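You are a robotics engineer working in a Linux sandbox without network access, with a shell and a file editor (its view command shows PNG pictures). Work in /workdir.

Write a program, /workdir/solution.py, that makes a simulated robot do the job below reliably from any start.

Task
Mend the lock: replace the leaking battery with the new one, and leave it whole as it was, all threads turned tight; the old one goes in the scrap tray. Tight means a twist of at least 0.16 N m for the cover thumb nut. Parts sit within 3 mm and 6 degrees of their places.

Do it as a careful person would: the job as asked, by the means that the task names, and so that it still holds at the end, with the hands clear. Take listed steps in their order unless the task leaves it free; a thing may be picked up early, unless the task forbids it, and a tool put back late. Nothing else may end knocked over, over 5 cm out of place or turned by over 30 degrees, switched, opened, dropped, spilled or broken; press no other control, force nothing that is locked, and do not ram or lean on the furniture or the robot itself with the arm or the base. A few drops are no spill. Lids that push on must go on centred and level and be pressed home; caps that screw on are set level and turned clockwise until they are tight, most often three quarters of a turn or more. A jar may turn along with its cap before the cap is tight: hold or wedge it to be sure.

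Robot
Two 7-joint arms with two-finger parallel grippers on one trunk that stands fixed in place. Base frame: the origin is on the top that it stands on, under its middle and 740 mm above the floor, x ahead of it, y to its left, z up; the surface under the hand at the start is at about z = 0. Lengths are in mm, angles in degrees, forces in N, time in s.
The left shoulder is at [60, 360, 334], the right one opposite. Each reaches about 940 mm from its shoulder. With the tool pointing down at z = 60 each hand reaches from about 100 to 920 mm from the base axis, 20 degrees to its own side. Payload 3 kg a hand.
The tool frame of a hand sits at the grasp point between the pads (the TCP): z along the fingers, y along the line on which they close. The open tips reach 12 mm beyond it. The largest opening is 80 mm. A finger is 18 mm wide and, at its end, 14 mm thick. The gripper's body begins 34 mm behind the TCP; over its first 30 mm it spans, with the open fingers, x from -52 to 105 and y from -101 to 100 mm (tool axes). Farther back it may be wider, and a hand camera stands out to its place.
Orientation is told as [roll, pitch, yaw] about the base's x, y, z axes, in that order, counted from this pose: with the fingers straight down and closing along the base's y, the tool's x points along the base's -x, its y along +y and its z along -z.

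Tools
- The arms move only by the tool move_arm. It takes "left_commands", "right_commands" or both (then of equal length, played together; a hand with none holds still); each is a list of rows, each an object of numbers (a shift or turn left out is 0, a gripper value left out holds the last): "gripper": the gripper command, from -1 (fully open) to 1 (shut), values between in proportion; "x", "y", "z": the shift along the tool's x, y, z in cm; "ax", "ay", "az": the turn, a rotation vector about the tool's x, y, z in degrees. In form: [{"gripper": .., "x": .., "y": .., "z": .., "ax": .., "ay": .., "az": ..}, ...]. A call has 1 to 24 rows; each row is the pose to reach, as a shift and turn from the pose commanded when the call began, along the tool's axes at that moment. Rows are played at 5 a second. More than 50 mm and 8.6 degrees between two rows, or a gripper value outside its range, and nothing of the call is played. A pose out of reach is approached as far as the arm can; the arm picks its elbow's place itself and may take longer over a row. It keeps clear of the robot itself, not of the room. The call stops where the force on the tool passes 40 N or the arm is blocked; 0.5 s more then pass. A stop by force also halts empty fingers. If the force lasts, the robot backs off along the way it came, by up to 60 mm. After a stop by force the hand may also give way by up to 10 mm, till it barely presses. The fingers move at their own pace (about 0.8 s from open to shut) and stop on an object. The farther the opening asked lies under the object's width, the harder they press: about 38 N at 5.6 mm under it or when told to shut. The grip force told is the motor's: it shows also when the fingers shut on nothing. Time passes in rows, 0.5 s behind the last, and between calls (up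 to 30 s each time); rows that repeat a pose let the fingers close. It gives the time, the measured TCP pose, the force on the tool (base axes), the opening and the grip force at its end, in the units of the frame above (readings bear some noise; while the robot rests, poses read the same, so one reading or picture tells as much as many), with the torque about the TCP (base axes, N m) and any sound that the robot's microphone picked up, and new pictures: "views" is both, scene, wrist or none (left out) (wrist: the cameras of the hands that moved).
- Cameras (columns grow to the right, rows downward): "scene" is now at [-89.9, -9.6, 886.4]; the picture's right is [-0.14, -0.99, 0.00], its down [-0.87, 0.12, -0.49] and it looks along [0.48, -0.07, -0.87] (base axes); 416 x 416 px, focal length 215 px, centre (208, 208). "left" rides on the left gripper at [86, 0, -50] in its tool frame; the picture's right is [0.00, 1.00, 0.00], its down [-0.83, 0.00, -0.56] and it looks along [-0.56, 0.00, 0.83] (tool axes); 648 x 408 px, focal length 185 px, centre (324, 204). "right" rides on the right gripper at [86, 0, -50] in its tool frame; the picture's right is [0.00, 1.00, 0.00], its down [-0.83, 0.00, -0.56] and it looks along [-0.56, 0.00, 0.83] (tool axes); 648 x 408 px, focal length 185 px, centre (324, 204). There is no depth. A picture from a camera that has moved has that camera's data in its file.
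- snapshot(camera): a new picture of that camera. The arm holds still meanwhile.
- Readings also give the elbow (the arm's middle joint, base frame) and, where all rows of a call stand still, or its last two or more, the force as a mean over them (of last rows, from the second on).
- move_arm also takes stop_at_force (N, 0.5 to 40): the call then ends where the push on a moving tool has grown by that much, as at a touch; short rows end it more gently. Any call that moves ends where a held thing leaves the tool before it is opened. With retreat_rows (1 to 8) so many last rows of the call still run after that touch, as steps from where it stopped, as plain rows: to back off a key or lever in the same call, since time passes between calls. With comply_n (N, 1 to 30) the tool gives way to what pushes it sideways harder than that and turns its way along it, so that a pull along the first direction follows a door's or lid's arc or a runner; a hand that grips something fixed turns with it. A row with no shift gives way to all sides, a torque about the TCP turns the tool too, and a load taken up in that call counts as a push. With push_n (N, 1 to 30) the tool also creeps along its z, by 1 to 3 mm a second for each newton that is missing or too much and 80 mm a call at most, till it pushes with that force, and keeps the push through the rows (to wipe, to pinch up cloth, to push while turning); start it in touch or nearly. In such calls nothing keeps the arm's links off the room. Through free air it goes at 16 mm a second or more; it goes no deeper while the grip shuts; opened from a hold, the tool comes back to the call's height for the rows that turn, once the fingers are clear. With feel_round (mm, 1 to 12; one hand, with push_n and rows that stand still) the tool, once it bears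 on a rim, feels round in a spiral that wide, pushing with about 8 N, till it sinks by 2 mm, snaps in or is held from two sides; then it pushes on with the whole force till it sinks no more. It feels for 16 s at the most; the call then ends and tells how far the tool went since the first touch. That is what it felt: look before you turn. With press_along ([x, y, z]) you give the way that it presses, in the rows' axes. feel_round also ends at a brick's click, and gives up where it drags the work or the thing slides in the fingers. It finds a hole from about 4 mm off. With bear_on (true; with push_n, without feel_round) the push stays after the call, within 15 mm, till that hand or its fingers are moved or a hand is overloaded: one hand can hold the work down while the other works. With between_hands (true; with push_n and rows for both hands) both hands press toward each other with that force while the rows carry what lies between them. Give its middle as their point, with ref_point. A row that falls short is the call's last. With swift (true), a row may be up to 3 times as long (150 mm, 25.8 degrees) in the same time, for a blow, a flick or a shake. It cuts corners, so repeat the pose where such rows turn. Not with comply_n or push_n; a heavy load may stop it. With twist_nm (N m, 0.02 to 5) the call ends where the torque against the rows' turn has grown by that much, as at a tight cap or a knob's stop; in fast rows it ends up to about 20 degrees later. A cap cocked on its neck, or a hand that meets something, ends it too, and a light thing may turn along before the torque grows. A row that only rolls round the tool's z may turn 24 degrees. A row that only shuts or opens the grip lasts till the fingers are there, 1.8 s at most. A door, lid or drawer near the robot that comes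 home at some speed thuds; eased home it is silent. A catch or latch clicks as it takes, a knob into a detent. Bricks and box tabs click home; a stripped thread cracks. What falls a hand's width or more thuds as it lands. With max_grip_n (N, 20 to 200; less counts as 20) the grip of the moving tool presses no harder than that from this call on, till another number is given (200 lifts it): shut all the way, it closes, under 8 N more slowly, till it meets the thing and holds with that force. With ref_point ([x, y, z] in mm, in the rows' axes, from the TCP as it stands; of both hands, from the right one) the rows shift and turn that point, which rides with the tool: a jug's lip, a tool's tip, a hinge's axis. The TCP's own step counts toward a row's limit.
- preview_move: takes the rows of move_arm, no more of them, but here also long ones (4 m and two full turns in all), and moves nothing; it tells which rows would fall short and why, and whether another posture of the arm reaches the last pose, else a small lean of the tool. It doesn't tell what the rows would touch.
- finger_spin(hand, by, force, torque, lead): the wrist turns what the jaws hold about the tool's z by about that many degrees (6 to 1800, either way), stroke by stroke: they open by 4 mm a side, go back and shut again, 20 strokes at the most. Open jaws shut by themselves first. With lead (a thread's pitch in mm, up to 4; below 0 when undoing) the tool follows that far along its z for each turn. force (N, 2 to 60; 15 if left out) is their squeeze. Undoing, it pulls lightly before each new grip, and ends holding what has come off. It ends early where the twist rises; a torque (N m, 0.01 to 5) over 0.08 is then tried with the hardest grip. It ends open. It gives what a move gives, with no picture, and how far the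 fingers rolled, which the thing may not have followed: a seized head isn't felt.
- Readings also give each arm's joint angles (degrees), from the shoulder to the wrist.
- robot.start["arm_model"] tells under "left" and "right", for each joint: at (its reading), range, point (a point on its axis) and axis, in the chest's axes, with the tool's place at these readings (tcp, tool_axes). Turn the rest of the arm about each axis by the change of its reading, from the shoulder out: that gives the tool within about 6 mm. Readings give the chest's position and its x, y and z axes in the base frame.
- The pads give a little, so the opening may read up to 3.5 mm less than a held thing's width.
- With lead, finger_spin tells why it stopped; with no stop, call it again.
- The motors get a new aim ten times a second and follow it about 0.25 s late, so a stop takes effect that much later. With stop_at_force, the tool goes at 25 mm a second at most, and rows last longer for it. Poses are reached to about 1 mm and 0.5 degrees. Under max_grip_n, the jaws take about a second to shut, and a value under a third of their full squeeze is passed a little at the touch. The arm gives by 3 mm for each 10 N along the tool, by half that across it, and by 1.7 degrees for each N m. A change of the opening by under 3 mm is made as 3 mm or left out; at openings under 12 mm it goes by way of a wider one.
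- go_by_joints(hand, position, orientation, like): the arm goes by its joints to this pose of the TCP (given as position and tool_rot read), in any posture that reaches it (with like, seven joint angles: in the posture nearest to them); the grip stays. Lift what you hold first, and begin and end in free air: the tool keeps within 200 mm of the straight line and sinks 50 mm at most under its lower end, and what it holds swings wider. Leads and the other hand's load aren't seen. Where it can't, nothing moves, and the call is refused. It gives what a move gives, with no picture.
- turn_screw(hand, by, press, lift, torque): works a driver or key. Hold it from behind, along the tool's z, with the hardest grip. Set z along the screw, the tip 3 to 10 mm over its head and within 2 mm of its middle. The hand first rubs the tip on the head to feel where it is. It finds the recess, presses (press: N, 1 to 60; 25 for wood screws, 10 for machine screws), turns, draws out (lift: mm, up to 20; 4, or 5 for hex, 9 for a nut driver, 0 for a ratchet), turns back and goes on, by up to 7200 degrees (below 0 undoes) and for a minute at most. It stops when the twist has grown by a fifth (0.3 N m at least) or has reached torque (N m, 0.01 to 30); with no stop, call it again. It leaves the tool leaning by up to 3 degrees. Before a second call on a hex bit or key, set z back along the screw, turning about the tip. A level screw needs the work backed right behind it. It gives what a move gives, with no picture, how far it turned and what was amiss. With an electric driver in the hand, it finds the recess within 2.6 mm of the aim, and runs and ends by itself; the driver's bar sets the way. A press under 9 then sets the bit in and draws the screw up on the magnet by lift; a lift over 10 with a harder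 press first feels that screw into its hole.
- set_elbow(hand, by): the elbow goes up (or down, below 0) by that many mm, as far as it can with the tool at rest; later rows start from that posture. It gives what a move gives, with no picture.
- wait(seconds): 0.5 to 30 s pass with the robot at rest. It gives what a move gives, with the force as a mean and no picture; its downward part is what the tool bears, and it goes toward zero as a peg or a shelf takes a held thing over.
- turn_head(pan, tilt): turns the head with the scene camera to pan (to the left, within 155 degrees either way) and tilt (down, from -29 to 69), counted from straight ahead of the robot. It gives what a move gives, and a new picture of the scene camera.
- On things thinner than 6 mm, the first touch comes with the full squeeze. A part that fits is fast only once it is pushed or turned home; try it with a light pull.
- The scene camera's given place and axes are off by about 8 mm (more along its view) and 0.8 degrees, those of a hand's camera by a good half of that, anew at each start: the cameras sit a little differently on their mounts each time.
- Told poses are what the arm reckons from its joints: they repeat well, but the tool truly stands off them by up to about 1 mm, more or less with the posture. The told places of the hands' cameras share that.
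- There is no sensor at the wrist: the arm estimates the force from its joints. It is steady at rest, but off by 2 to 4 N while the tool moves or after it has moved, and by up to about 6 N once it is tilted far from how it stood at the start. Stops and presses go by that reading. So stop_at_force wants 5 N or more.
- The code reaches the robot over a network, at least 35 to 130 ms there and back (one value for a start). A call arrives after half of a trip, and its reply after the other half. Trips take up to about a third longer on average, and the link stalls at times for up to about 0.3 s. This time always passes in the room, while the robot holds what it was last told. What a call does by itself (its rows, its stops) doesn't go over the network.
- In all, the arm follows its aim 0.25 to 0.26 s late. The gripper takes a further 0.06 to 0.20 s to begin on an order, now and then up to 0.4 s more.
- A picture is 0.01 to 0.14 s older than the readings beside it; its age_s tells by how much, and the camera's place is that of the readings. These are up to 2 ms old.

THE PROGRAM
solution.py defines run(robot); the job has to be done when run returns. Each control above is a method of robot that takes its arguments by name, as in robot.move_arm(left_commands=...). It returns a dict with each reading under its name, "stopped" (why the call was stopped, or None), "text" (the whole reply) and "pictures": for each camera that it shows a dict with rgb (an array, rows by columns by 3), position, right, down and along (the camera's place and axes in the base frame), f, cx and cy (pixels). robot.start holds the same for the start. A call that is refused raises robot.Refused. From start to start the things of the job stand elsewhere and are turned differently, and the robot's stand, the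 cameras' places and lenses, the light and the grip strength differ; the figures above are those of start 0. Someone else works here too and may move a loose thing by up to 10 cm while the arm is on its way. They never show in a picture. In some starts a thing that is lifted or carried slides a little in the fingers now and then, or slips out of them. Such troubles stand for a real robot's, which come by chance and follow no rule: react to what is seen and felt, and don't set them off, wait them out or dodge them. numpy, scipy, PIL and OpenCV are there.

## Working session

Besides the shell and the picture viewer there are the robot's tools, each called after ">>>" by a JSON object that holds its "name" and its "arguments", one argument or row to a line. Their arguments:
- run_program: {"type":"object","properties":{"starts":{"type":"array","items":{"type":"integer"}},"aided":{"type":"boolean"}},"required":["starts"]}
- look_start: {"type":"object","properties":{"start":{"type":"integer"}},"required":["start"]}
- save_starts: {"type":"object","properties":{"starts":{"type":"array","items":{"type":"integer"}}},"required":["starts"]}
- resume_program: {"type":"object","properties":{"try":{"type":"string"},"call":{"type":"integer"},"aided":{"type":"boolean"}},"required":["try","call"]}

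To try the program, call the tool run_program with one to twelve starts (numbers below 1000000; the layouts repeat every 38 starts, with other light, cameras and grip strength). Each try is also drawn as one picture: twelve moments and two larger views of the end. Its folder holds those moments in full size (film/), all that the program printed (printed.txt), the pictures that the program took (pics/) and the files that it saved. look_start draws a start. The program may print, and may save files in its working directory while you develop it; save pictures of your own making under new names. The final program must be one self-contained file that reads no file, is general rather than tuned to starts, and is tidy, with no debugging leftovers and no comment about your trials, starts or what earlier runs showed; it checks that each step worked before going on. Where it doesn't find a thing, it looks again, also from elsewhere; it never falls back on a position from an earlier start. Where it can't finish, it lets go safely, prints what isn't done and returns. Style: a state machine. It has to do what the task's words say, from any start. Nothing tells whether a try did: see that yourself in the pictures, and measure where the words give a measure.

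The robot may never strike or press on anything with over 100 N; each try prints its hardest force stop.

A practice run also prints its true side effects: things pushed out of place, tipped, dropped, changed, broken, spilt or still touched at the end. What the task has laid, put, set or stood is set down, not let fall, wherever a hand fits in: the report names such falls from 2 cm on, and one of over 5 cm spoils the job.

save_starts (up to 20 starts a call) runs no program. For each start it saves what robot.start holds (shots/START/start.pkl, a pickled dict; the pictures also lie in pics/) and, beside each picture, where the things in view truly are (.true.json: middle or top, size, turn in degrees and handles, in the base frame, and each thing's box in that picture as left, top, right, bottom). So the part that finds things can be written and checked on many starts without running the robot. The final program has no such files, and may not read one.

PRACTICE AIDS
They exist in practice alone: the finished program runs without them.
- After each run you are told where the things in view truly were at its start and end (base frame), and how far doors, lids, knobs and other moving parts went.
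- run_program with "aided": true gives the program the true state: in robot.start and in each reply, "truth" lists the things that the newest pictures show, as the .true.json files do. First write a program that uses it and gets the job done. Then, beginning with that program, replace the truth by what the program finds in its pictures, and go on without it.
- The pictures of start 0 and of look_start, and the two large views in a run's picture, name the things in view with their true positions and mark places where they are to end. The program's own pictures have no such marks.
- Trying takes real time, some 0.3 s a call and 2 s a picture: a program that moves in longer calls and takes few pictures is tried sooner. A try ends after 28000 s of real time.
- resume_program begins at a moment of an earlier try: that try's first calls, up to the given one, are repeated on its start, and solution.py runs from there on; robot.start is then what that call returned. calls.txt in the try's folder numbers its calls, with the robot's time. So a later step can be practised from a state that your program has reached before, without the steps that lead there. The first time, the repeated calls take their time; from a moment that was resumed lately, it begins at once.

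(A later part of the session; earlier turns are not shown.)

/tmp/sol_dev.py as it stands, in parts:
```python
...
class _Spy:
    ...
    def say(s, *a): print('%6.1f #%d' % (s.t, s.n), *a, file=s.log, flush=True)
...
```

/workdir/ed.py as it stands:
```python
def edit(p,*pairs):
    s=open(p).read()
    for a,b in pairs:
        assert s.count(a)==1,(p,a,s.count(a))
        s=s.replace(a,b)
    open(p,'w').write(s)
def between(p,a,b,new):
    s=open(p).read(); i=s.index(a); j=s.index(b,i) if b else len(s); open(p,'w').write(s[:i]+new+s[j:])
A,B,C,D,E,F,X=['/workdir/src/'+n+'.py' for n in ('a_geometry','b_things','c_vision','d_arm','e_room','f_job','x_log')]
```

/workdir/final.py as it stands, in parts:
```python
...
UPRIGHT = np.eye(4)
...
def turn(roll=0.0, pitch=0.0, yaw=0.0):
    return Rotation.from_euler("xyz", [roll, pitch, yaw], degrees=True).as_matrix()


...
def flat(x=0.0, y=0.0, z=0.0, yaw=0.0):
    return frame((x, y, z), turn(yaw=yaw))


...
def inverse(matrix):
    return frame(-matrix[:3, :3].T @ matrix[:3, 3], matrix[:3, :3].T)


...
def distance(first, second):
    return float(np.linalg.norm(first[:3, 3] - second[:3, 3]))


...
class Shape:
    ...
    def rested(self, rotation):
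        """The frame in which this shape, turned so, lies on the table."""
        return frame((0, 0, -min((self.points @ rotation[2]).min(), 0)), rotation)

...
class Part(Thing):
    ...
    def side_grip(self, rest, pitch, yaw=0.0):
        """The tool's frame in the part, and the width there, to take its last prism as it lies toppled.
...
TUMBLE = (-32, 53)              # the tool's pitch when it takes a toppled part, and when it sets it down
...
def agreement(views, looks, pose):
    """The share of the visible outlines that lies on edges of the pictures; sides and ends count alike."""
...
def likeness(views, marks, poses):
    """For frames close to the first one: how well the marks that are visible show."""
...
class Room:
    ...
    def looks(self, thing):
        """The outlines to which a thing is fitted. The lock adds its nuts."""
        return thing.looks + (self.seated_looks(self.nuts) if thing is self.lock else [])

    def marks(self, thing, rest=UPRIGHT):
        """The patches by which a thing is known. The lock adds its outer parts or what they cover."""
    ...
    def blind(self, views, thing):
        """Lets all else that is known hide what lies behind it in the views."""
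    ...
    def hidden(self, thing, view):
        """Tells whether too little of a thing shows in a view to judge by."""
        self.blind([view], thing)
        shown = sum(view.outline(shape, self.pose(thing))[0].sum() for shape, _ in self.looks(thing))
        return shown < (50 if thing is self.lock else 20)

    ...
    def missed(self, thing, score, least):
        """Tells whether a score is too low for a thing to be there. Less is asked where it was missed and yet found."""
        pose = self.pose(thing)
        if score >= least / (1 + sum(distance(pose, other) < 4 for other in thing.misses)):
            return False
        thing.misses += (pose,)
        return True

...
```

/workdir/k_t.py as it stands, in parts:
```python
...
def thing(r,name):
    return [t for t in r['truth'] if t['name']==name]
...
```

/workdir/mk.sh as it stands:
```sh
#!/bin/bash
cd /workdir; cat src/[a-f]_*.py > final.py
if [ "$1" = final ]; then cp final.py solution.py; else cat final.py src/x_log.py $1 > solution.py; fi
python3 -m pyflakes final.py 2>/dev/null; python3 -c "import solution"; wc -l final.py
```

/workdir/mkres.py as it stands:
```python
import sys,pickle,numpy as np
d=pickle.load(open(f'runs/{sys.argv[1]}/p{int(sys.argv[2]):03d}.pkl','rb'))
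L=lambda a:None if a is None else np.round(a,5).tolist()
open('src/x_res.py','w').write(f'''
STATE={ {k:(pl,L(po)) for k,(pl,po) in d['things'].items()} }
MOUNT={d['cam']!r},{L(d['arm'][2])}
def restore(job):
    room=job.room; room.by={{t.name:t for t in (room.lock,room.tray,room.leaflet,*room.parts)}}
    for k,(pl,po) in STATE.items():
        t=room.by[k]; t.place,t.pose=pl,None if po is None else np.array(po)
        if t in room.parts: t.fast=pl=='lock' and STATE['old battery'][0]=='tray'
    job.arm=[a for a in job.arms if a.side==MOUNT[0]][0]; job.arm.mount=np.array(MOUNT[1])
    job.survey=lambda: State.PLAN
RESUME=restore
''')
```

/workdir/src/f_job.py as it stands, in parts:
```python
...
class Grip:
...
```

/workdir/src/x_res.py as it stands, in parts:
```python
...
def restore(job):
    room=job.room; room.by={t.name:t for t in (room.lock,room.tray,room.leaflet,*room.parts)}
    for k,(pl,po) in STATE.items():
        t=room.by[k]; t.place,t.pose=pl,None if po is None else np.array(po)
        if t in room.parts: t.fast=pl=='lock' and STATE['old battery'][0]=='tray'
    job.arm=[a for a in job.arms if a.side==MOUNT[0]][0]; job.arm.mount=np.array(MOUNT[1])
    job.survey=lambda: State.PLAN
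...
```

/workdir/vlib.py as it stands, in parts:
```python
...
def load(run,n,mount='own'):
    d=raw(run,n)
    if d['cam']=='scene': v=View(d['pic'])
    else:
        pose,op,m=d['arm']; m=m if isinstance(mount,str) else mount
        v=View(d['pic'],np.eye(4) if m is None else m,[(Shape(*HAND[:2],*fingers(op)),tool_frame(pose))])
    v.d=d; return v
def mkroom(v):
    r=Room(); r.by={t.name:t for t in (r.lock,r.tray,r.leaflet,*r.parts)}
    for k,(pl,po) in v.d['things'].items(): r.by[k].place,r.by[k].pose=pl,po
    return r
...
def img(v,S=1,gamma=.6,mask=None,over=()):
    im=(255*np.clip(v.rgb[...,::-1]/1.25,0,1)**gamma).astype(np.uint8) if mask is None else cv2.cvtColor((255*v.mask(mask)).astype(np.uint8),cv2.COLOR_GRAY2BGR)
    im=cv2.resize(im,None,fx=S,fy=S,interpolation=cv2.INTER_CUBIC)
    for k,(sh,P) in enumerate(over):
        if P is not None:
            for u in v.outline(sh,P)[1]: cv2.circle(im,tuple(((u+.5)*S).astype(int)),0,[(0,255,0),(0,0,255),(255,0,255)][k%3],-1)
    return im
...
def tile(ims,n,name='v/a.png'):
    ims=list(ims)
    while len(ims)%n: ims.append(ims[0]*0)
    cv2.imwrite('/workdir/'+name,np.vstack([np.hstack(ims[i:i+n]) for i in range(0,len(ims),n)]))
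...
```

>>> {"name": "resume_program", "arguments": {
  "try": "031_start18",
  "call": 331,
  "aided": true
}}

```text
start 18: the program ran to its end; ended at 805 s after 198 calls; force stops 0; side effects: none; picture: runs/040_start18/film.png
truly, at the start (base frame, mm): door lock middle [378.0, -133.0, 48.0], turned -82.0 degrees; new battery middle [242.0, -459.0, 17.0], turned 151.0 degrees; lock cover middle [378.0, -133.0, 55.0], turned -82.0 degrees; cover thumb nut middle [394.0, -248.0, 80.0], turned -82.0 degrees; thumb turn middle [388.0, -202.0, 85.0], turned -82.0 degrees; door lever middle [433.0, -151.0, 95.0], turned -82.0 degrees; lock scrap top [273.0, 151.0, 4.0], turned -58.0 degrees; leaflet middle [627.0, -103.0, 133.0], turned -90.0 degrees; scrap tray middle [273.0, 151.0, 15.0], turned -58.0 degrees
truly, at the end (base frame, mm): door lock middle [379.0, -132.0, 48.0], turned -82.0 degrees; new battery middle [373.0, -84.0, 50.0], turned -82.0 degrees; battery clamp middle [200.0, -105.0, 5.0], turned -81.0 degrees; lock cover middle [425.0, 331.0, 18.0], turned -81.0 degrees; cover thumb nut middle [185.0, -45.0, 7.0], turned -128.0 degrees; thumb turn middle [560.0, 268.0, 11.0], turned -2.0 degrees; door lever middle [565.0, 413.0, 21.0], turned -42.0 degrees; leaking battery middle [273.0, 151.0, 13.0], turned -58.0 degrees; lock scrap top [273.0, 151.0, 4.0], turned -58.0 degrees
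LAY (new battery): it slipped out of the fingers
The lock is whole with its new battery, and the old one lies in the scrap tray.
t 804.6 calls 198 pics 36
```

```bash
cd /workdir; cut -c1-150 runs/040_start18/log.txt | grep -v -E "refit p[0-9]+ (clamp|near nut|far nut|lock|thumb|lever|cover|scrap)" | head -90
```

```text
   0.0 #0 FIND lock l
 530.1 #11    recog p3 3 lock (379.5 -132.0 0.0 y-81.7 t0.0) 0.9 2.4s
 530.1 #11    settle lock table t0 ERR 0.1 0.5 0.0 y0.3 tilt 0
 540.0 #14 FIND new battery l
 554.8 #28    recog p6 3 new battery (232.4 -261.6 -0.0 y-159.8 t8.8) 0.94 6.5s
 554.8 #28    settle new battery loose t171 ERR -0.8 -1.6 16.9 y1.2 tilt 180
 569.5 #31 REACH new battery l
 569.5 #32    grip c75 [231, -259, 17, 9, 1, -160] rest t180
 578.8 #38    refit p7 new battery 0.88 moved (1.3 -1.1 0.1 y0.1 t0.0) ERR 0.4 -0.5 16.9 y1.0 tilt 180
 578.8 #38 GRASP new battery l
 584.5 #41 LIFT new battery l
 584.5 #42    held p8 0.64 d 0.7 -0.3 a-0.6 op 30.4 ERR 1.3 -1.1 16.4 y0.0 tilt 180
 586.2 #43 LAY new battery l
 588.4 #46    ! move_arm stopped in row 4 (left hand): the held thing left the tool; the commanded pose is now the measured one
 588.4 #46    TROUBLE it slipped out of the fingers
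 588.4 #46 RECOVER new battery l
 592.4 #49 FIND lock l
 603.3 #61    recog p11 3 lock (379.4 -131.9 0.0 y-81.7 t0.0) 0.88 3.3s
 603.3 #61    settle lock table t0 ERR -0.1 0.5 0.0 y0.3 tilt 0
 603.3 #61 FIND new battery l
 617.4 #74    recog p14 3 new battery (235.2 -266.1 16.7 y-164.4 t173.9) 0.96 5.1s
 617.4 #74    settle new battery loose t174 ERR -0.2 0.2 16.7 y0.6 tilt 180
 629.9 #77 REACH new battery l
 629.9 #78    grip c72 [235, -266, 17, 6, 1, -164] rest t180
 639.5 #84    refit p15 new battery 0.89 moved (0.4 0.1 -0.0 y0.0 t0.0) ERR 0.2 0.1 16.7 y0.6 tilt 180
 639.5 #84 GRASP new battery l
 644.7 #87 LIFT new battery l
 644.7 #88    held p16 0.80 d 0.1 0.0 a-0.6 op 30.1 ERR 0.5 -0.3 16.7 y0.4 tilt 180
 646.2 #89 LAY new battery l
 653.0 #94    held p17 0.80 d -0.7 0.2 a-1.0 op 29.7 ERR 0.2 -0.5 18.8 y0.7 tilt 175
 654.2 #95    goal [140.0, -150.0, 16.5, 0.0, 0.0, -24.4]
 657.7 #96    touch z17.6
 657.7 #96 RELEASE new battery l
 660.4 #99    refit p18 new battery 0.92 moved (1.1 -1.3 0.0 y-1.0 t0.0) 
 660.4 #99 REACH new battery l
 660.4 #101    grip c49 [166, -160, 16, 0, -32, -203] rest t90
 668.0 #105    refit p19 new battery 0.98 moved (-3.3 0.1 0.0 y0.1 t0.0) 
 668.0 #105 GRASP new battery l
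 673.2 #108 LIFT new battery l
 673.2 #109    held p20 0.69 d -0.0 -2.2 a0.0 op 29.7 ERR -2.2 0.3 16.4 y0.6 tilt 180
 674.4 #110 LAY new battery l
 686.0 #117    ! set_elbow left hand out of reach, approached as far as the arm can: row 1
 686.0 #118    held p21 0.71 d -0.0 2.0 a0.0 op 29.7 ERR -1.4 9.4 51.1 y4.6 tilt 90
 687.0 #119    goal [515.0, 449.9, 79.4, 0.0, 58.0, -103.5]
 690.6 #120    touch z77.9
 690.6 #120 RELEASE new battery l
 695.0 #124 FIND new battery l
 706.2 #136    recog p25 3 new battery (514.6 449.5 53.1 y29.3 t90.3) 0.83 8.0s
 706.2 #136    settle new battery loose t90 ERR 8.8 -1.1 52.2 y-9.6 tilt 90
 706.2 #136 REACH new battery l
 706.2 #137    grip c4 [517, 462, 88, 0, -32, -104] rest t5
 722.6 #141    ! set_elbow left hand out of reach, approached as far as the arm can: row 1
 722.6 #142    refit p26 new battery 0.98 moved (0.0 0.5 -0.6 y0.0 t0.7) ERR 9.5 -0.7 52.2 y-8.9 tilt 90
 722.6 #142 GRASP new battery l
 727.4 #145 LIFT new battery l
 727.4 #146    held p27 0.62 d 0.0 -1.1 a0.0 op 29.7 ERR 0.5 -9.6 52.0 y-138.7 tilt 90
 728.6 #147 LAY new battery l
 738.8 #154    held p28 0.71 d -0.0 -1.5 a-0.0 op 29.7 ERR 0.2 -0.0 4.8 y-0.9 tilt 5
 739.9 #155    goal [170.8, -163.0, 18.5, -0.0, 53.0, -22.9]
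 743.6 #156    touch z15.2
 743.6 #156 RELEASE new battery l
 747.7 #160 FIND new battery l
 759.0 #172    recog p32 3 new battery (138.3 -149.6 -0.1 y-22.2 t1.0) 0.94 5.5s
 759.0 #172    settle new battery table t0 ERR 0.5 -0.4 0.0 y0.8 tilt 0
 774.0 #175 REACH new battery l
 780.6 #181    refit p33 new battery 0.87 moved (0.7 0.3 0.0 y-0.1 t0.0) ERR 1.2 -0.1 0.0 y0.8 tilt 0
 780.6 #181 GRASP new battery l
 786.1 #184 LIFT new battery l
 786.1 #185    held p34 0.94 d -0.2 0.4 a-0.0 op 29.4 ERR 1.6 -0.5 -0.1 y0.6 tilt 0
 787.7 #186 SEAT new battery l
 791.5 #190    held p35 0.99 d 0.6 0.2 a0.1 op 29.4 ERR 1.7 0.1 0.3 y0.6 tilt 0
 793.1 #191    goal [373.2, -84.5, 57.4, 0.0, 0.0, -81.7]
 795.2 #192    touch z57.2
 795.2 #192 FASTEN new battery l
 795.2 #192 RELEASE new battery l
 797.8 #195    refit p36 new battery 1.00 moved (-0.2 0.7 0.0 y0.1 t0.0) ERR 0.2 1.0 0.0 y0.4 tilt 0
```

```bash
cd /workdir && cat > src/x_old.py <<'E'

def RESUME(job):
    restore(job); room=job.room; old=room.old
    steps=['out','end','test','out','edge','test','out','end','over','test']
    room.new.place='table'; room.new.pose=flat(232,-261,0,-160)
    tg,ug,rel=job.toppled_grips,job.upright_grips,job.release
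    def next_move():
        if room.in_way: return room.in_way,'table'
        if not steps: return None,'lock'
        if old.place=='tray' and steps[0]=='out': old.place='loose'
        return old,'tray' if steps[0]=='test' else 'table'
    def grips(arm,pose):
        if job.part is not old or steps[0] in ('out','test'):
            yield from (ug if job.part.rest(pose) is UPRIGHT else tg)(arm,pose); return
        for k in range(4):
            rest=old.shape.rested(turn(yaw=90*k)@old.rest(pose)[:3,:3])
            up=(turn(pitch=90)@rest[:3,:3])[2]
            if {'end':abs(up[0]),'edge':abs(up[1]),'over':-up[2]}[steps[0]]>.9:
                tool,width=old.side_grip(rest,TUMBLE[0])
                if width<40: yield Grip(0,tool,inverse(tool),width,width+16,False,old.shape.rested(turn(pitch=90 if steps[0]=='end' else 85)@rest[:3,:3]),True)
    def release():
        r=rel()
        if job.part is old and (steps[0]!='test' or old.place=='tray'): job.robot.say('STEP DONE',steps.pop(0))
        return r
    room.next_move=next_move; job.upright_grips=job.toppled_grips=grips; job.release=release
E
./mk.sh "src/x_res.py src/x_old.py"
```

```text
1739 final.py
```

>>> {"name": "resume_program", "arguments": {
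  "try": "031_start18",
  "call": 331,
  "aided": true
}}

```text
start 18: the program ran to its end; ended at 2150 s after 843 calls; force stops 0; side effects: none; picture: runs/041_start18/film.png
truly, at the start (base frame, mm): door lock middle [378.0, -133.0, 48.0], turned -82.0 degrees; new battery middle [242.0, -459.0, 17.0], turned 151.0 degrees; lock cover middle [378.0, -133.0, 55.0], turned -82.0 degrees; cover thumb nut middle [394.0, -248.0, 80.0], turned -82.0 degrees; thumb turn middle [388.0, -202.0, 85.0], turned -82.0 degrees; door lever middle [433.0, -151.0, 95.0], turned -82.0 degrees; lock scrap top [273.0, 151.0, 4.0], turned -58.0 degrees; leaflet middle [627.0, -103.0, 133.0], turned -90.0 degrees; scrap tray middle [273.0, 151.0, 15.0], turned -58.0 degrees
truly, at the end (base frame, mm): door lock middle [379.0, -132.0, 48.0], turned -82.0 degrees; new battery middle [231.0, -261.0, 9.0], turned -161.0 degrees; battery clamp middle [200.0, -105.0, 5.0], turned -81.0 degrees; lock cover middle [425.0, 331.0, 18.0], turned -81.0 degrees; cover thumb nut middle [185.0, -45.0, 7.0], turned -128.0 degrees; cover thumb nut middle [185.0, 45.0, 7.0], turned -119.0 degrees; thumb turn middle [560.0, 268.0, 11.0], turned -2.0 degrees; door lever middle [565.0, 413.0, 21.0], turned -42.0 degrees; leaking battery middle [326.0, 365.0, 53.0], turned 132.0 degrees; lock scrap top [273.0, 148.0, 4.0], turned -62.0 degrees
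GRASP (old battery): the fingers did not get it
GRASP (old battery): the fingers did not get it
GRASP (old battery): the fingers did not get it
REACH (old battery): the old battery is not where it should be
REACH (old battery): the old battery is not where it should be
REACH (old battery): the old battery is not where it should be
LIFT (old battery): it is not between the fingers as it should be
REACH (old battery): the old battery is not where it should be
REACH (old battery): the old battery is not where it should be
REACH (old battery): the old battery is not where it should be
REACH (old battery): the old battery is not where it should be
REACH (old battery): the old battery is not where it should be
REACH (old battery): the old battery is not where it should be
REACH (old battery): the old battery is not where it should be
REACH (old battery): the old battery is not where it should be
REACH (old battery): the old battery is not where it should be
The job is not done. The old battery is not in the scrap tray, the new one is not in the lock. Not fitted or not fast: lever, thumb turn, far nut, near nut, cover, clamp.
t 2149.6 calls 843 pics 124
```

```bash
cd /workdir; cut -c1-150 runs/041_start18/log.txt | grep -v -E "refit p[0-9]+ (clamp|near nut|far nut|lock|thumb|lever|cover|scrap|new)|goal|set_elbow" | head -170
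```

```text
   0.0 #0 FIND lock l
 530.1 #11    recog p3 3 lock (379.5 -132.0 0.0 y-81.7 t0.0) 0.89 2.9s
 530.1 #11    settle lock table t0 ERR 0.0 0.5 0.0 y0.3 tilt 0
 540.8 #14 REACH old battery l
 540.8 #15    grip c65 [274, 151, 21, 0, 15, -58] rest t0
 544.6 #18    refit p4 old battery 0.85 moved (0.4 -0.0 -0.0 y0.3 t0.2) ERR 0.7 0.5 -0.5 y0.3 tilt 0
 544.6 #18 GRASP old battery l
 550.4 #21 LIFT old battery l
 550.4 #22    held p5 0.87 d -0.5 -0.1 a-0.3 op 29.7 ERR 2.1 0.1 -0.5 y0.2 tilt 0
 552.1 #23 LAY old battery l
 555.2 #27    held p6 0.65 d 0.9 0.6 a-0.4 op 29.7 ERR 2.5 -0.4 0.0 y0.3 tilt 0
 560.0 #29    touch z17.3
 560.0 #29 RELEASE old battery l
 562.5 #32    refit p7 old battery 0.77 moved (-1.6 0.6 0.0 y0.4 t0.0) ERR 0.0 0.3 0.0 y0.6 tilt 0
 562.5 #32 STEP DONE out
 570.3 #36 FIND lock r
 581.5 #48    calib p10 3 (379.3 -132.0 0.0 y-82.0 t0.0) ERR 0.1 0.3 0.0 y0.0 tilt 0 mount [-1.3 -2.3 -0.2] 1.6s
 581.5 #48    settle lock table t0 ERR 0.1 0.3 0.0 y0.0 tilt 0
 581.5 #48 REACH old battery r
 581.5 #49    grip c124 [388, 138, 16, 0, -32, -37] rest t90
 592.7 #53    refit p11 old battery 0.82 moved (0.1 0.1 0.0 y-0.4 t0.0) ERR 0.1 0.4 0.0 y0.3 tilt 0
 592.7 #53 GRASP old battery r
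 600.0 #59    touch z37.4
 600.0 #59    TROUBLE the fingers did not get it
 600.0 #59 RECOVER old battery r
 613.1 #67 FIND lock l
 627.2 #81    recog p14 3 lock (379.6 -131.8 0.0 y-81.6 t0.0) 0.88 3.6s
 627.2 #81    settle lock table t0 ERR -0.1 0.6 0.0 y0.4 tilt 0
 638.3 #84 FIND old battery l
 649.6 #96    recog p17 3 old battery (408.9 121.0 0.2 y-37.1 t3.3) 0.89 25.2s
 649.6 #96    settle old battery table t0 ERR -0.0 -0.1 0.0 y0.9 tilt 0
 686.8 #101 REACH old battery r
 686.8 #102    grip c144 [387, 137, 16, 0, -32, -37] rest t90
 693.1 #107    refit p18 old battery 0.77 moved (0.1 0.4 0.0 y-0.6 t0.0) ERR 0.1 0.3 0.0 y0.2 tilt 0
 693.1 #107 GRASP old battery r
 697.6 #110    touch z36.5
 697.6 #110    TROUBLE the fingers did not get it
 697.6 #110 RECOVER old battery r
 711.6 #119 FIND lock l
 725.8 #133    recog p21 3 lock (379.4 -131.7 0.0 y-81.6 t0.0) 0.88 2.6s
 725.8 #133    settle lock table t0 ERR -0.2 0.5 0.0 y0.4 tilt 0
 735.8 #136 FIND old battery l
 747.1 #148    recog p24 3 old battery (408.7 120.9 0.1 y-37.1 t3.3) 0.88 29.5s
 747.1 #148    settle old battery table t0 ERR -0.2 -0.3 0.0 y0.9 tilt 0
 789.5 #153 REACH old battery r
 789.5 #154    grip c204 [387, 137, 16, 0, -32, -37] rest t90
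 795.9 #159    refit p25 old battery 0.82 moved (0.0 0.8 0.0 y-0.6 t0.0) ERR -0.2 0.6 0.0 y0.3 tilt 0
 795.9 #159 GRASP old battery r
 800.4 #162    touch z36.3
 800.4 #162    TROUBLE the fingers did not get it
 800.4 #162 RECOVER old battery r
 817.4 #174 FIND lock l
 831.5 #188    recog p28 3 lock (379.8 -132.0 0.0 y-81.7 t0.0) 0.9 4.2s
 831.5 #188    settle lock table t0 ERR 0.1 0.8 0.0 y0.3 tilt 0
 843.2 #191 FIND old battery l
 854.5 #203    recog p31 3 old battery (408.7 121.0 0.3 y-37.1 t3.6) 0.88 34.5s
 854.5 #203    settle old battery table t0 ERR -0.2 -0.2 0.0 y0.9 tilt 0
 854.5 #203 REACH old battery l
 854.5 #204    grip c307 [430, 105, 16, 0, -32, -217] rest t90
 888.1 #207    refit p32 old battery 0.82 moved (-2.2 0.4 0.0 y-0.2 t0.0) ERR -2.4 0.1 0.0 y0.7 tilt 0
 888.1 #207 GRASP old battery l
 893.1 #210 LIFT old battery l
 894.2 #212 LAY old battery l
 905.1 #217    held p34 0.00 d 0.0 -0.5 a-0.0 op 29.7 ERR -6.8 5.9 50.6 y-77.7 tilt 90
 909.9 #219    touch z77.1
 909.9 #219 RELEASE old battery l
 914.0 #223 STEP DONE end
 914.0 #223 FIND old battery l
 925.0 #235    recog p38 3 old battery (319.4 358.3 52.5 y89.1 t90.1) 0.78 25.0s
 925.0 #235    settle old battery loose t90 ERR 8.5 2.1 52.2 y5.0 tilt 90
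 959.6 #239 REACH old battery r
 968.0 #246    refit p39 old battery 0.00 moved (0.0 -0.5 0.4 y0.0 t1.3) ERR 8.2 1.5 52.2 y6.3 tilt 90
 968.0 #246    TROUBLE the old battery is not where it should be
 968.0 #246 RECOVER old battery r
 982.8 #255 FIND lock l
 995.2 #267    recog p42 3 lock (379.5 -131.8 0.0 y-81.6 t0.0) 0.89 3.9s
 995.2 #267    settle lock table t0 ERR -0.1 0.5 0.0 y0.4 tilt 0
1006.6 #270 FIND old battery l
1017.5 #282    recog p45 3 old battery (319.7 358.2 52.5 y115.1 t90.0) 0.78 21.5s
1017.5 #282    settle old battery loose t90 ERR 8.3 2.4 52.2 y5.8 tilt 90
1047.6 #286 REACH old battery r
1056.1 #293    refit p46 old battery 0.07 moved (0.0 -1.1 1.4 y-0.0 t7.7) ERR 7.0 1.1 52.2 y-1.9 tilt 90
1056.1 #293    TROUBLE the old battery is not where it should be
1056.1 #293 RECOVER old battery r
1071.0 #302 FIND lock l
1085.1 #316    recog p49 3 lock (379.6 -131.8 0.0 y-81.7 t0.0) 0.89 2.7s
1085.1 #316    settle lock table t0 ERR -0.1 0.6 0.0 y0.3 tilt 0
1095.3 #319 FIND old battery l
1106.2 #331    recog p52 3 old battery (319.5 358.4 52.7 y121.5 t90.0) 0.8 21.9s
1106.2 #331    settle old battery loose t90 ERR 8.4 2.0 52.2 y5.0 tilt 90
1136.7 #335 REACH old battery r
1145.1 #342    refit p53 old battery 0.00 moved (0.0 -0.6 0.1 y0.0 t2.5) ERR 8.3 1.4 52.2 y7.5 tilt 90
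1145.1 #342    TROUBLE the old battery is not where it should be
1145.1 #342 RECOVER old battery r
1159.9 #351 FIND lock l
1172.3 #363    recog p56 3 lock (379.3 -131.9 0.0 y-81.7 t0.0) 0.89 3.3s
1172.3 #363    settle lock table t0 ERR -0.0 0.3 0.0 y0.3 tilt 0
1183.1 #366 FIND old battery l
1193.9 #378    recog p59 3 old battery (319.2 358.3 52.5 y-56.9 t90.0) 0.72 24.2s
1193.9 #378    settle old battery loose t90 ERR 8.6 1.8 52.2 y3.7 tilt 90
1226.8 #382 REACH old battery r
1235.2 #389    refit p60 old battery 0.13 moved (0.0 0.3 1.4 y0.0 t10.9) ERR 7.2 2.1 52.2 y14.7 tilt 90
1235.2 #389 GRASP old battery r
1240.8 #392 LIFT old battery r
1240.8 #393    held p61 0.06 d 0.0 -0.1 a-0.0 op 30.1 ERR 1.3 -8.8 52.3 y-58.9 tilt 90
1240.8 #393    TROUBLE it is not between the fingers as it should be
1240.8 #393 RECOVER old battery r
1257.4 #403 FIND lock l
1269.7 #415    recog p64 3 lock (379.6 -131.9 0.0 y-81.6 t0.0) 0.89 3.7s
1269.7 #415    settle lock table t0 ERR -0.1 0.6 0.0 y0.4 tilt 0
1280.9 #418 FIND old battery l
1291.8 #430    recog p67 3 old battery (319.9 358.0 52.5 y116.0 t90.0) 0.78 26.2s
1291.8 #430    settle old battery loose t90 ERR -1.2 9.2 52.2 y89.4 tilt 90
1326.6 #434 REACH old battery r
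1337.1 #441    refit p68 old battery 0.00 moved (0.0 -0.3 1.1 y0.0 t2.0) ERR -0.9 8.1 52.2 y-88.7 tilt 90
1337.1 #441    TROUBLE the old battery is not where it should be
1337.1 #441 RECOVER old battery r
1353.7 #449 FIND lock l
1367.9 #463    recog p71 3 lock (379.5 -132.0 0.0 y-81.7 t0.0) 0.88 2.8s
1367.9 #463    settle lock table t0 ERR 0.0 0.5 0.0 y0.3 tilt 0
1378.2 #466 FIND old battery l
1389.0 #478    recog p74 3 old battery (319.6 358.2 52.5 y78.0 t90.0) 0.77 27.1s
1389.0 #478    settle old battery loose t90 ERR -0.8 9.4 52.2 y88.4 tilt 90
1424.8 #482 REACH old battery r
1435.3 #489    refit p75 old battery 0.00 moved (0.0 0.2 1.2 y0.0 t3.0) ERR -1.0 8.1 52.2 y-88.6 tilt 90
1435.3 #489    TROUBLE the old battery is not where it should be
1435.3 #489 RECOVER old battery r
1452.3 #497 FIND lock l
1466.5 #511    recog p78 3 lock (379.4 -131.8 0.0 y-81.7 t0.0) 0.89 4.0s
1466.5 #511    settle lock table t0 ERR -0.1 0.4 0.0 y0.3 tilt 0
1478.0 #514 FIND old battery l
1488.8 #526    recog p81 3 old battery (320.1 357.9 52.5 y131.2 t90.0) 0.77 28.2s
1488.8 #526    settle old battery loose t90 ERR -1.4 9.1 52.2 y-90.0 tilt 90
1525.7 #530 REACH old battery r
1536.3 #537    refit p82 old battery 0.00 moved (0.0 -0.4 0.9 y0.0 t1.5) ERR -1.0 8.2 52.2 y-88.5 tilt 90
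1536.3 #537    TROUBLE the old battery is not where it should be
1536.3 #537 RECOVER old battery r
1554.8 #547 FIND lock l
1570.0 #562    recog p85 3 lock (379.6 -131.8 0.0 y-81.7 t0.0) 0.88 4.0s
1570.0 #562    settle lock table t0 ERR -0.1 0.6 0.0 y0.3 tilt 0
1581.6 #565 FIND old battery l
1592.5 #577    recog p88 3 old battery (320.0 357.7 52.6 y65.1 t90.2) 0.7 25.6s
1592.5 #577    settle old battery loose t90 ERR -1.5 9.5 52.2 y-89.8 tilt 90
1626.9 #581 REACH old battery r
1637.4 #588    refit p89 old battery 0.00 moved (0.0 -0.5 1.3 y0.0 t1.4) ERR -1.1 8.2 52.2 y-88.5 tilt 90
1637.4 #588    TROUBLE the old battery is not where it should be
1637.4 #588 RECOVER old battery r
1654.0 #596 FIND lock l
1669.2 #611    recog p92 3 lock (379.5 -131.8 0.0 y-81.6 t0.0) 0.9 3.4s
1669.2 #611    settle lock table t0 ERR -0.1 0.5 0.0 y0.4 tilt 0
1680.1 #614 FIND old battery l
1691.0 #626    recog p95 3 old battery (320.0 357.9 52.5 y128.1 t90.0) 0.77 20.9s
1691.0 #626    settle old battery loose t90 ERR -1.4 9.2 52.2 y89.6 tilt 90
1720.6 #630 REACH old battery r
1731.1 #637    refit p96 old battery 0.00 moved (0.0 -0.1 0.7 y0.0 t2.6) ERR -1.3 8.4 52.2 y-87.9 tilt 90
1731.1 #637    TROUBLE the old battery is not where it should be
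1731.1 #637 RECOVER old battery r
1749.6 #647 FIND lock l
1761.9 #659    recog p99 3 lock (379.6 -131.8 0.0 y-81.7 t0.0) 0.89 3.8s
1761.9 #659    settle lock table t0 ERR -0.1 0.7 0.0 y0.3 tilt 0
1773.2 #662 FIND old battery l
1784.1 #674    recog p102 3 old battery (319.9 358.1 52.5 y98.4 t90.0) 0.77 28.9s
1784.1 #674    settle old battery loose t90 ERR -1.0 9.2 52.2 y89.1 tilt 90
1821.7 #678 REACH old battery r
1830.4 #683    refit p103 old battery 0.00 moved (0.0 0.2 0.9 y0.0 t2.4) ERR -1.3 8.3 52.2 y-88.5 tilt 90
1830.4 #683    TROUBLE the old battery is not where it should be
1830.4 #683 RECOVER old battery r
1847.2 #691 FIND lock l
1861.3 #705    recog p106 3 lock (379.4 -131.8 0.0 y-81.7 t0.0) 0.89 3.8s
1861.3 #705    settle lock table t0 ERR -0.2 0.5 0.0 y0.3 tilt 0
```

```bash
cd /workdir && cat > q33.py <<'E'
from vlib import *
import sys
ims=[]
for n in (34,36,37,38,39,46,61):
    v=load('041_start18',n); r=mkroom(v); P=r.old.pose if n not in(36,37,38) else mkroom(load('041_start18',39)).old.pose
    r.old.pose=P; r.blind([v],r.old)
    print(n,'agree %.2f'%agreement([v],r.old.looks,P),'%.2f'%agreement([v],r.old.looks[:1],P),'colour %.2f'%likeness([v],r.marks(r.old,r.old.rest(P)),P[None])[0],r.hidden(r.old,v))
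    ims.append(img(v,over=[(r.old.shape,P)]))
tile([cv2.resize(i,None,fx=.7,fy=.7) for i in ims],4)
E
python3 q33.py
```

```text
34 agree 0.10 0.71 colour -0.15 False
36 agree 0.59 0.77 colour 0.60 False
37 agree 0.74 0.61 colour 0.78 False
38 agree 0.92 1.00 colour 0.50 False
39 agree 0.50 0.67 colour -0.12 False
46 agree 0.48 0.56 colour -0.12 False
61 agree 0.12 0.23 colour -0.03 False
```

View /workdir/v/a.png

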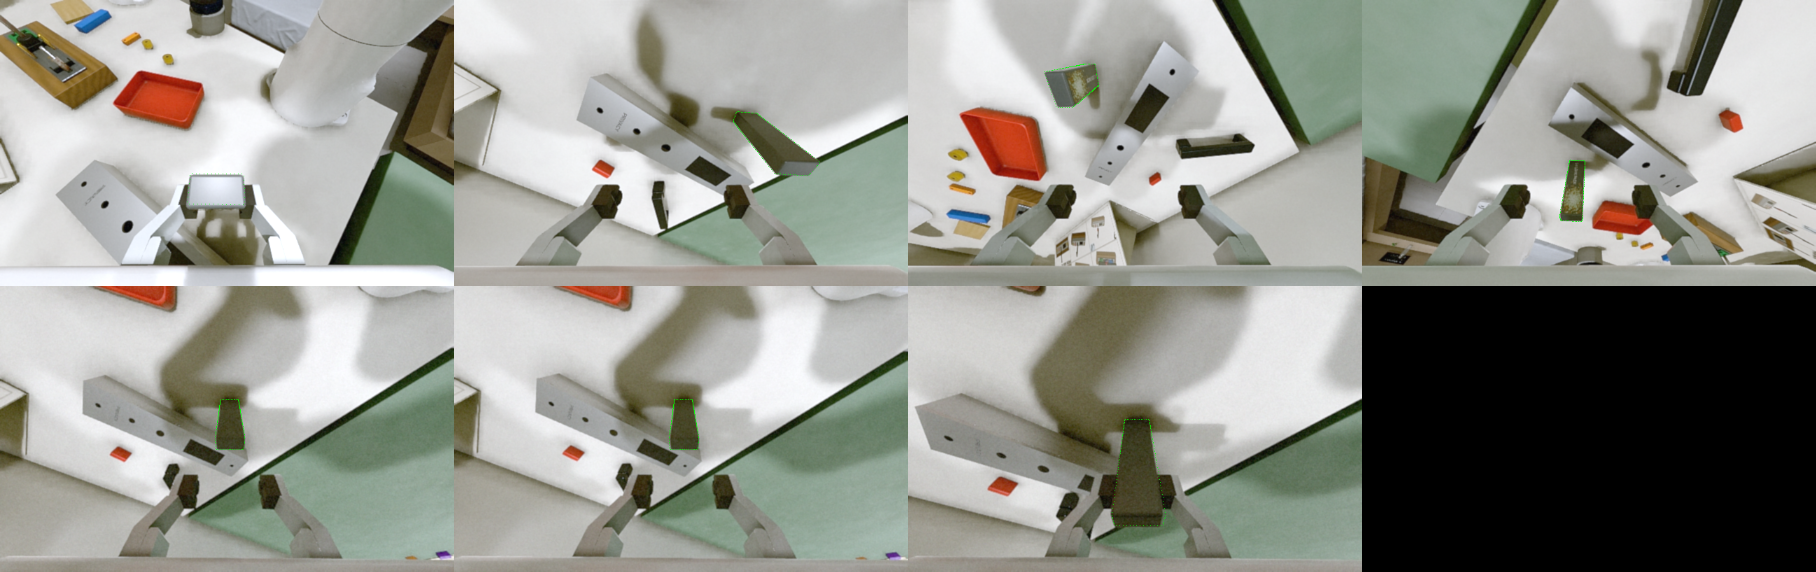

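```bash
cd /workdir && python3 - <<'E'
from ed import *
edit(E,('if score >= least / (1 + sum(distance(pose, other) < 4 for other in thing.misses)):','if score >= least * (1 - sum(distance(pose, other) < 4 for other in thing.misses) / 2):'))
edit('src/x_old.py',("steps=['out','end','test','out','edge','test','out','end','over','test']","steps=['edge','test','out','end','over','test']; fu=room.follow_up; room.follow_up=lambda *a: fu(*a) if steps[0] in ('test','out') else None; job.cost_to_pick=lambda arm: arm.side=='right'"))
E
python3 mkres.py 041_start18 38; ./mk.sh "src/x_res.py src/x_old.py"; grep -n "^23[3-6] " runs/041_start18/calls.txt; tail -1 runs/041_start18/calls.txt; awk '$2>924 && $2<926' runs/041_start18/calls.txt
```

```text
1739 final.py
233:233 393.4 s move_arm
234:234 393.5 s snapshot
235:235 398.8 s preview_move
236:236 398.8 s preview_move
1174 2149.6 s go_by_joints
565 925.0 s move_arm
566 925.0 s snapshot
```

>>> {"name": "resume_program", "arguments": {
  "try": "041_start18",
  "call": 566,
  "aided": true
}}

```text
start 18: the program ran to its end; ended at 971 s after 16 calls; force stops 0; side effects: none; picture: runs/042_start18/film.png
truly, at the start (base frame, mm): door lock middle [378.0, -133.0, 48.0], turned -82.0 degrees; new battery middle [242.0, -459.0, 17.0], turned 151.0 degrees; lock cover middle [378.0, -133.0, 55.0], turned -82.0 degrees; cover thumb nut middle [394.0, -248.0, 80.0], turned -82.0 degrees; thumb turn middle [388.0, -202.0, 85.0], turned -82.0 degrees; door lever middle [433.0, -151.0, 95.0], turned -82.0 degrees; lock scrap top [273.0, 151.0, 4.0], turned -58.0 degrees; leaflet middle [627.0, -103.0, 133.0], turned -90.0 degrees; scrap tray middle [273.0, 151.0, 15.0], turned -58.0 degrees
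truly, at the end (base frame, mm): door lock middle [379.0, -132.0, 48.0], turned -82.0 degrees; new battery middle [231.0, -261.0, 9.0], turned -161.0 degrees; battery clamp middle [200.0, -105.0, 5.0], turned -81.0 degrees; lock cover middle [425.0, 331.0, 18.0], turned -81.0 degrees; thumb turn middle [560.0, 268.0, 11.0], turned -2.0 degrees; door lever middle [565.0, 413.0, 21.0], turned -42.0 degrees; leaking battery middle [325.0, 365.0, 53.0], turned -143.0 degrees; lock scrap top [273.0, 148.0, 4.0], turned -62.0 degrees
The job is not done. The old battery is not in the scrap tray, the new one is not in the lock. Not fitted or not fast: lever, thumb turn, far nut, near nut, cover, clamp.
t 971.1 calls 16 pics 3
```

```bash
cd /workdir; cut -c1-150 runs/042_start18/log.txt | grep -v -E "refit p[0-9]+ (clamp|near nut|far nut|lock|thumb|lever|cover|scrap|new)|goal|set_elbow|lock" | head -130
```

```text
   0.0 #0 FIND old battery l
 933.6 #11    recog p3 3 old battery (319.7 358.4 52.7 y114.8 t90.0) 0.8 36.2s
 933.6 #11    settle old battery loose t90 ERR 8.2 2.1 52.3 y5.4 tilt 90
 933.6 #11 REACH old battery l
 933.6 #11    NO GRIP
 933.6 #11 REACH old battery l
 933.6 #11    NO GRIP
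 933.6 #11 REACH old battery l
 933.6 #11    NO GRIP
 933.6 #11 REACH old battery l
 933.6 #11    NO GRIP
 933.6 #11 REACH old battery l
 933.6 #11    NO GRIP
 933.6 #11 REACH old battery l
 933.6 #11    NO GRIP
 933.6 #11 REACH old battery l
 933.6 #11    NO GRIP
 933.6 #11 REACH old battery l
 933.6 #11    NO GRIP
 933.6 #11 REACH old battery l
 933.6 #11    NO GRIP
 933.6 #11 REACH old battery l
 933.6 #11    NO GRIP
 933.6 #11 REACH old battery l
 933.6 #11    NO GRIP
 933.6 #11 REACH old battery l
 933.6 #11    NO GRIP
 933.6 #11 REACH old battery l
 933.6 #11    NO GRIP
 933.6 #11 REACH old battery l
 933.6 #11    NO GRIP
 933.6 #11 REACH old battery l
 933.6 #11    NO GRIP
 933.6 #11 REACH old battery l
 933.6 #11    NO GRIP
 933.6 #11 REACH old battery l
 933.6 #11    NO GRIP
 933.6 #11 REACH old battery l
 933.6 #11    NO GRIP
 933.6 #11 REACH old battery l
 933.6 #11    NO GRIP
 933.6 #11 REACH old battery l
 933.6 #11    NO GRIP
 933.6 #11 REACH old battery l
 933.6 #11    NO GRIP
 933.6 #11 REACH old battery l
 933.6 #11    NO GRIP
 933.6 #11 REACH old battery l
 933.6 #11    NO GRIP
 933.6 #11 REACH old battery l
 933.6 #11    NO GRIP
 933.6 #11 REACH old battery l
 933.6 #11 GIVE_UP old battery l
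```

```bash
cd /workdir && python3 - <<'E'
from ed import *
edit('src/x_old.py',("; job.cost_to_pick=lambda arm: arm.side=='right'",""))
E
./mk.sh "src/x_res.py src/x_old.py"
```

```text
1739 final.py
```

>>> {"name": "resume_program", "arguments": {
  "try": "041_start18",
  "call": 566,
  "aided": true
}}

```text
start 18: the program ran to its end; ended at 2810 s after 839 calls; force stops 5, the hardest at 45 N; side effects: none; picture: runs/043_start18/film.png
truly, at the start (base frame, mm): door lock middle [378.0, -133.0, 48.0], turned -82.0 degrees; new battery middle [242.0, -459.0, 17.0], turned 151.0 degrees; lock cover middle [378.0, -133.0, 55.0], turned -82.0 degrees; cover thumb nut middle [394.0, -248.0, 80.0], turned -82.0 degrees; thumb turn middle [388.0, -202.0, 85.0], turned -82.0 degrees; door lever middle [433.0, -151.0, 95.0], turned -82.0 degrees; lock scrap top [273.0, 151.0, 4.0], turned -58.0 degrees; leaflet middle [627.0, -103.0, 133.0], turned -90.0 degrees; scrap tray middle [273.0, 151.0, 15.0], turned -58.0 degrees
truly, at the end (base frame, mm): door lock middle [379.0, -132.0, 48.0], turned -82.0 degrees; new battery middle [231.0, -261.0, 9.0], turned -161.0 degrees; battery clamp middle [200.0, -105.0, 5.0], turned -81.0 degrees; lock cover middle [425.0, 331.0, 18.0], turned -81.0 degrees; cover thumb nut middle [185.0, -45.0, 7.0], turned -128.0 degrees; cover thumb nut middle [185.0, 45.0, 7.0], turned -119.0 degrees; thumb turn middle [560.0, 268.0, 11.0], turned -2.0 degrees; door lever middle [565.0, 413.0, 21.0], turned -42.0 degrees; leaking battery middle [260.0, -159.0, 15.0], turned 0.0 degrees; lock scrap top [279.0, 151.0, 4.0], turned -62.0 degrees
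REACH (old battery): the old battery is not where it should be
REACH (old battery): the old battery is not where it should be
REACH (old battery): the old battery is not where it should be
LIFT (old battery): it is not between the fingers as it should be
LIFT (old battery): it is not between the fingers as it should be
RELEASE (old battery): the old battery is not where it should be
REACH (old battery): the left arm stopped: stopped in row 14 (left hand): the force on the tool passed its limit at 40 N (the readings are from after the stop); the commanded pose is now the measured one
REACH (old battery): the left arm stopped: stopped in row 20 (left hand): the force on the tool passed its limit at 40 N (the readings are from after the stop); the commanded pose is now the measured one
REACH (old battery): the right arm stopped: stopped in row 17 (right hand): the force on the tool passed its limit at 40 N (the readings are from after the stop); the commanded pose is now the measured one
REACH (old battery): the right arm stopped: stopped in row 17 (right hand): the force on the tool passed its limit at 40 N (the readings are from after the stop); the commanded pose is now the measured one
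GRASP (old battery): the left arm stopped: stopped in row 3 (left hand): the force on the tool passed its limit at 45 N (the readings are from after the stop); the commanded pose is now the measured one
REACH (old battery): the old battery is not where it should be
The job is not done. The old battery is not in the scrap tray, the new one is not in the lock. Not fitted or not fast: lever, thumb turn, far nut, near nut, cover, clamp.
t 2810.0 calls 839 pics 150
```

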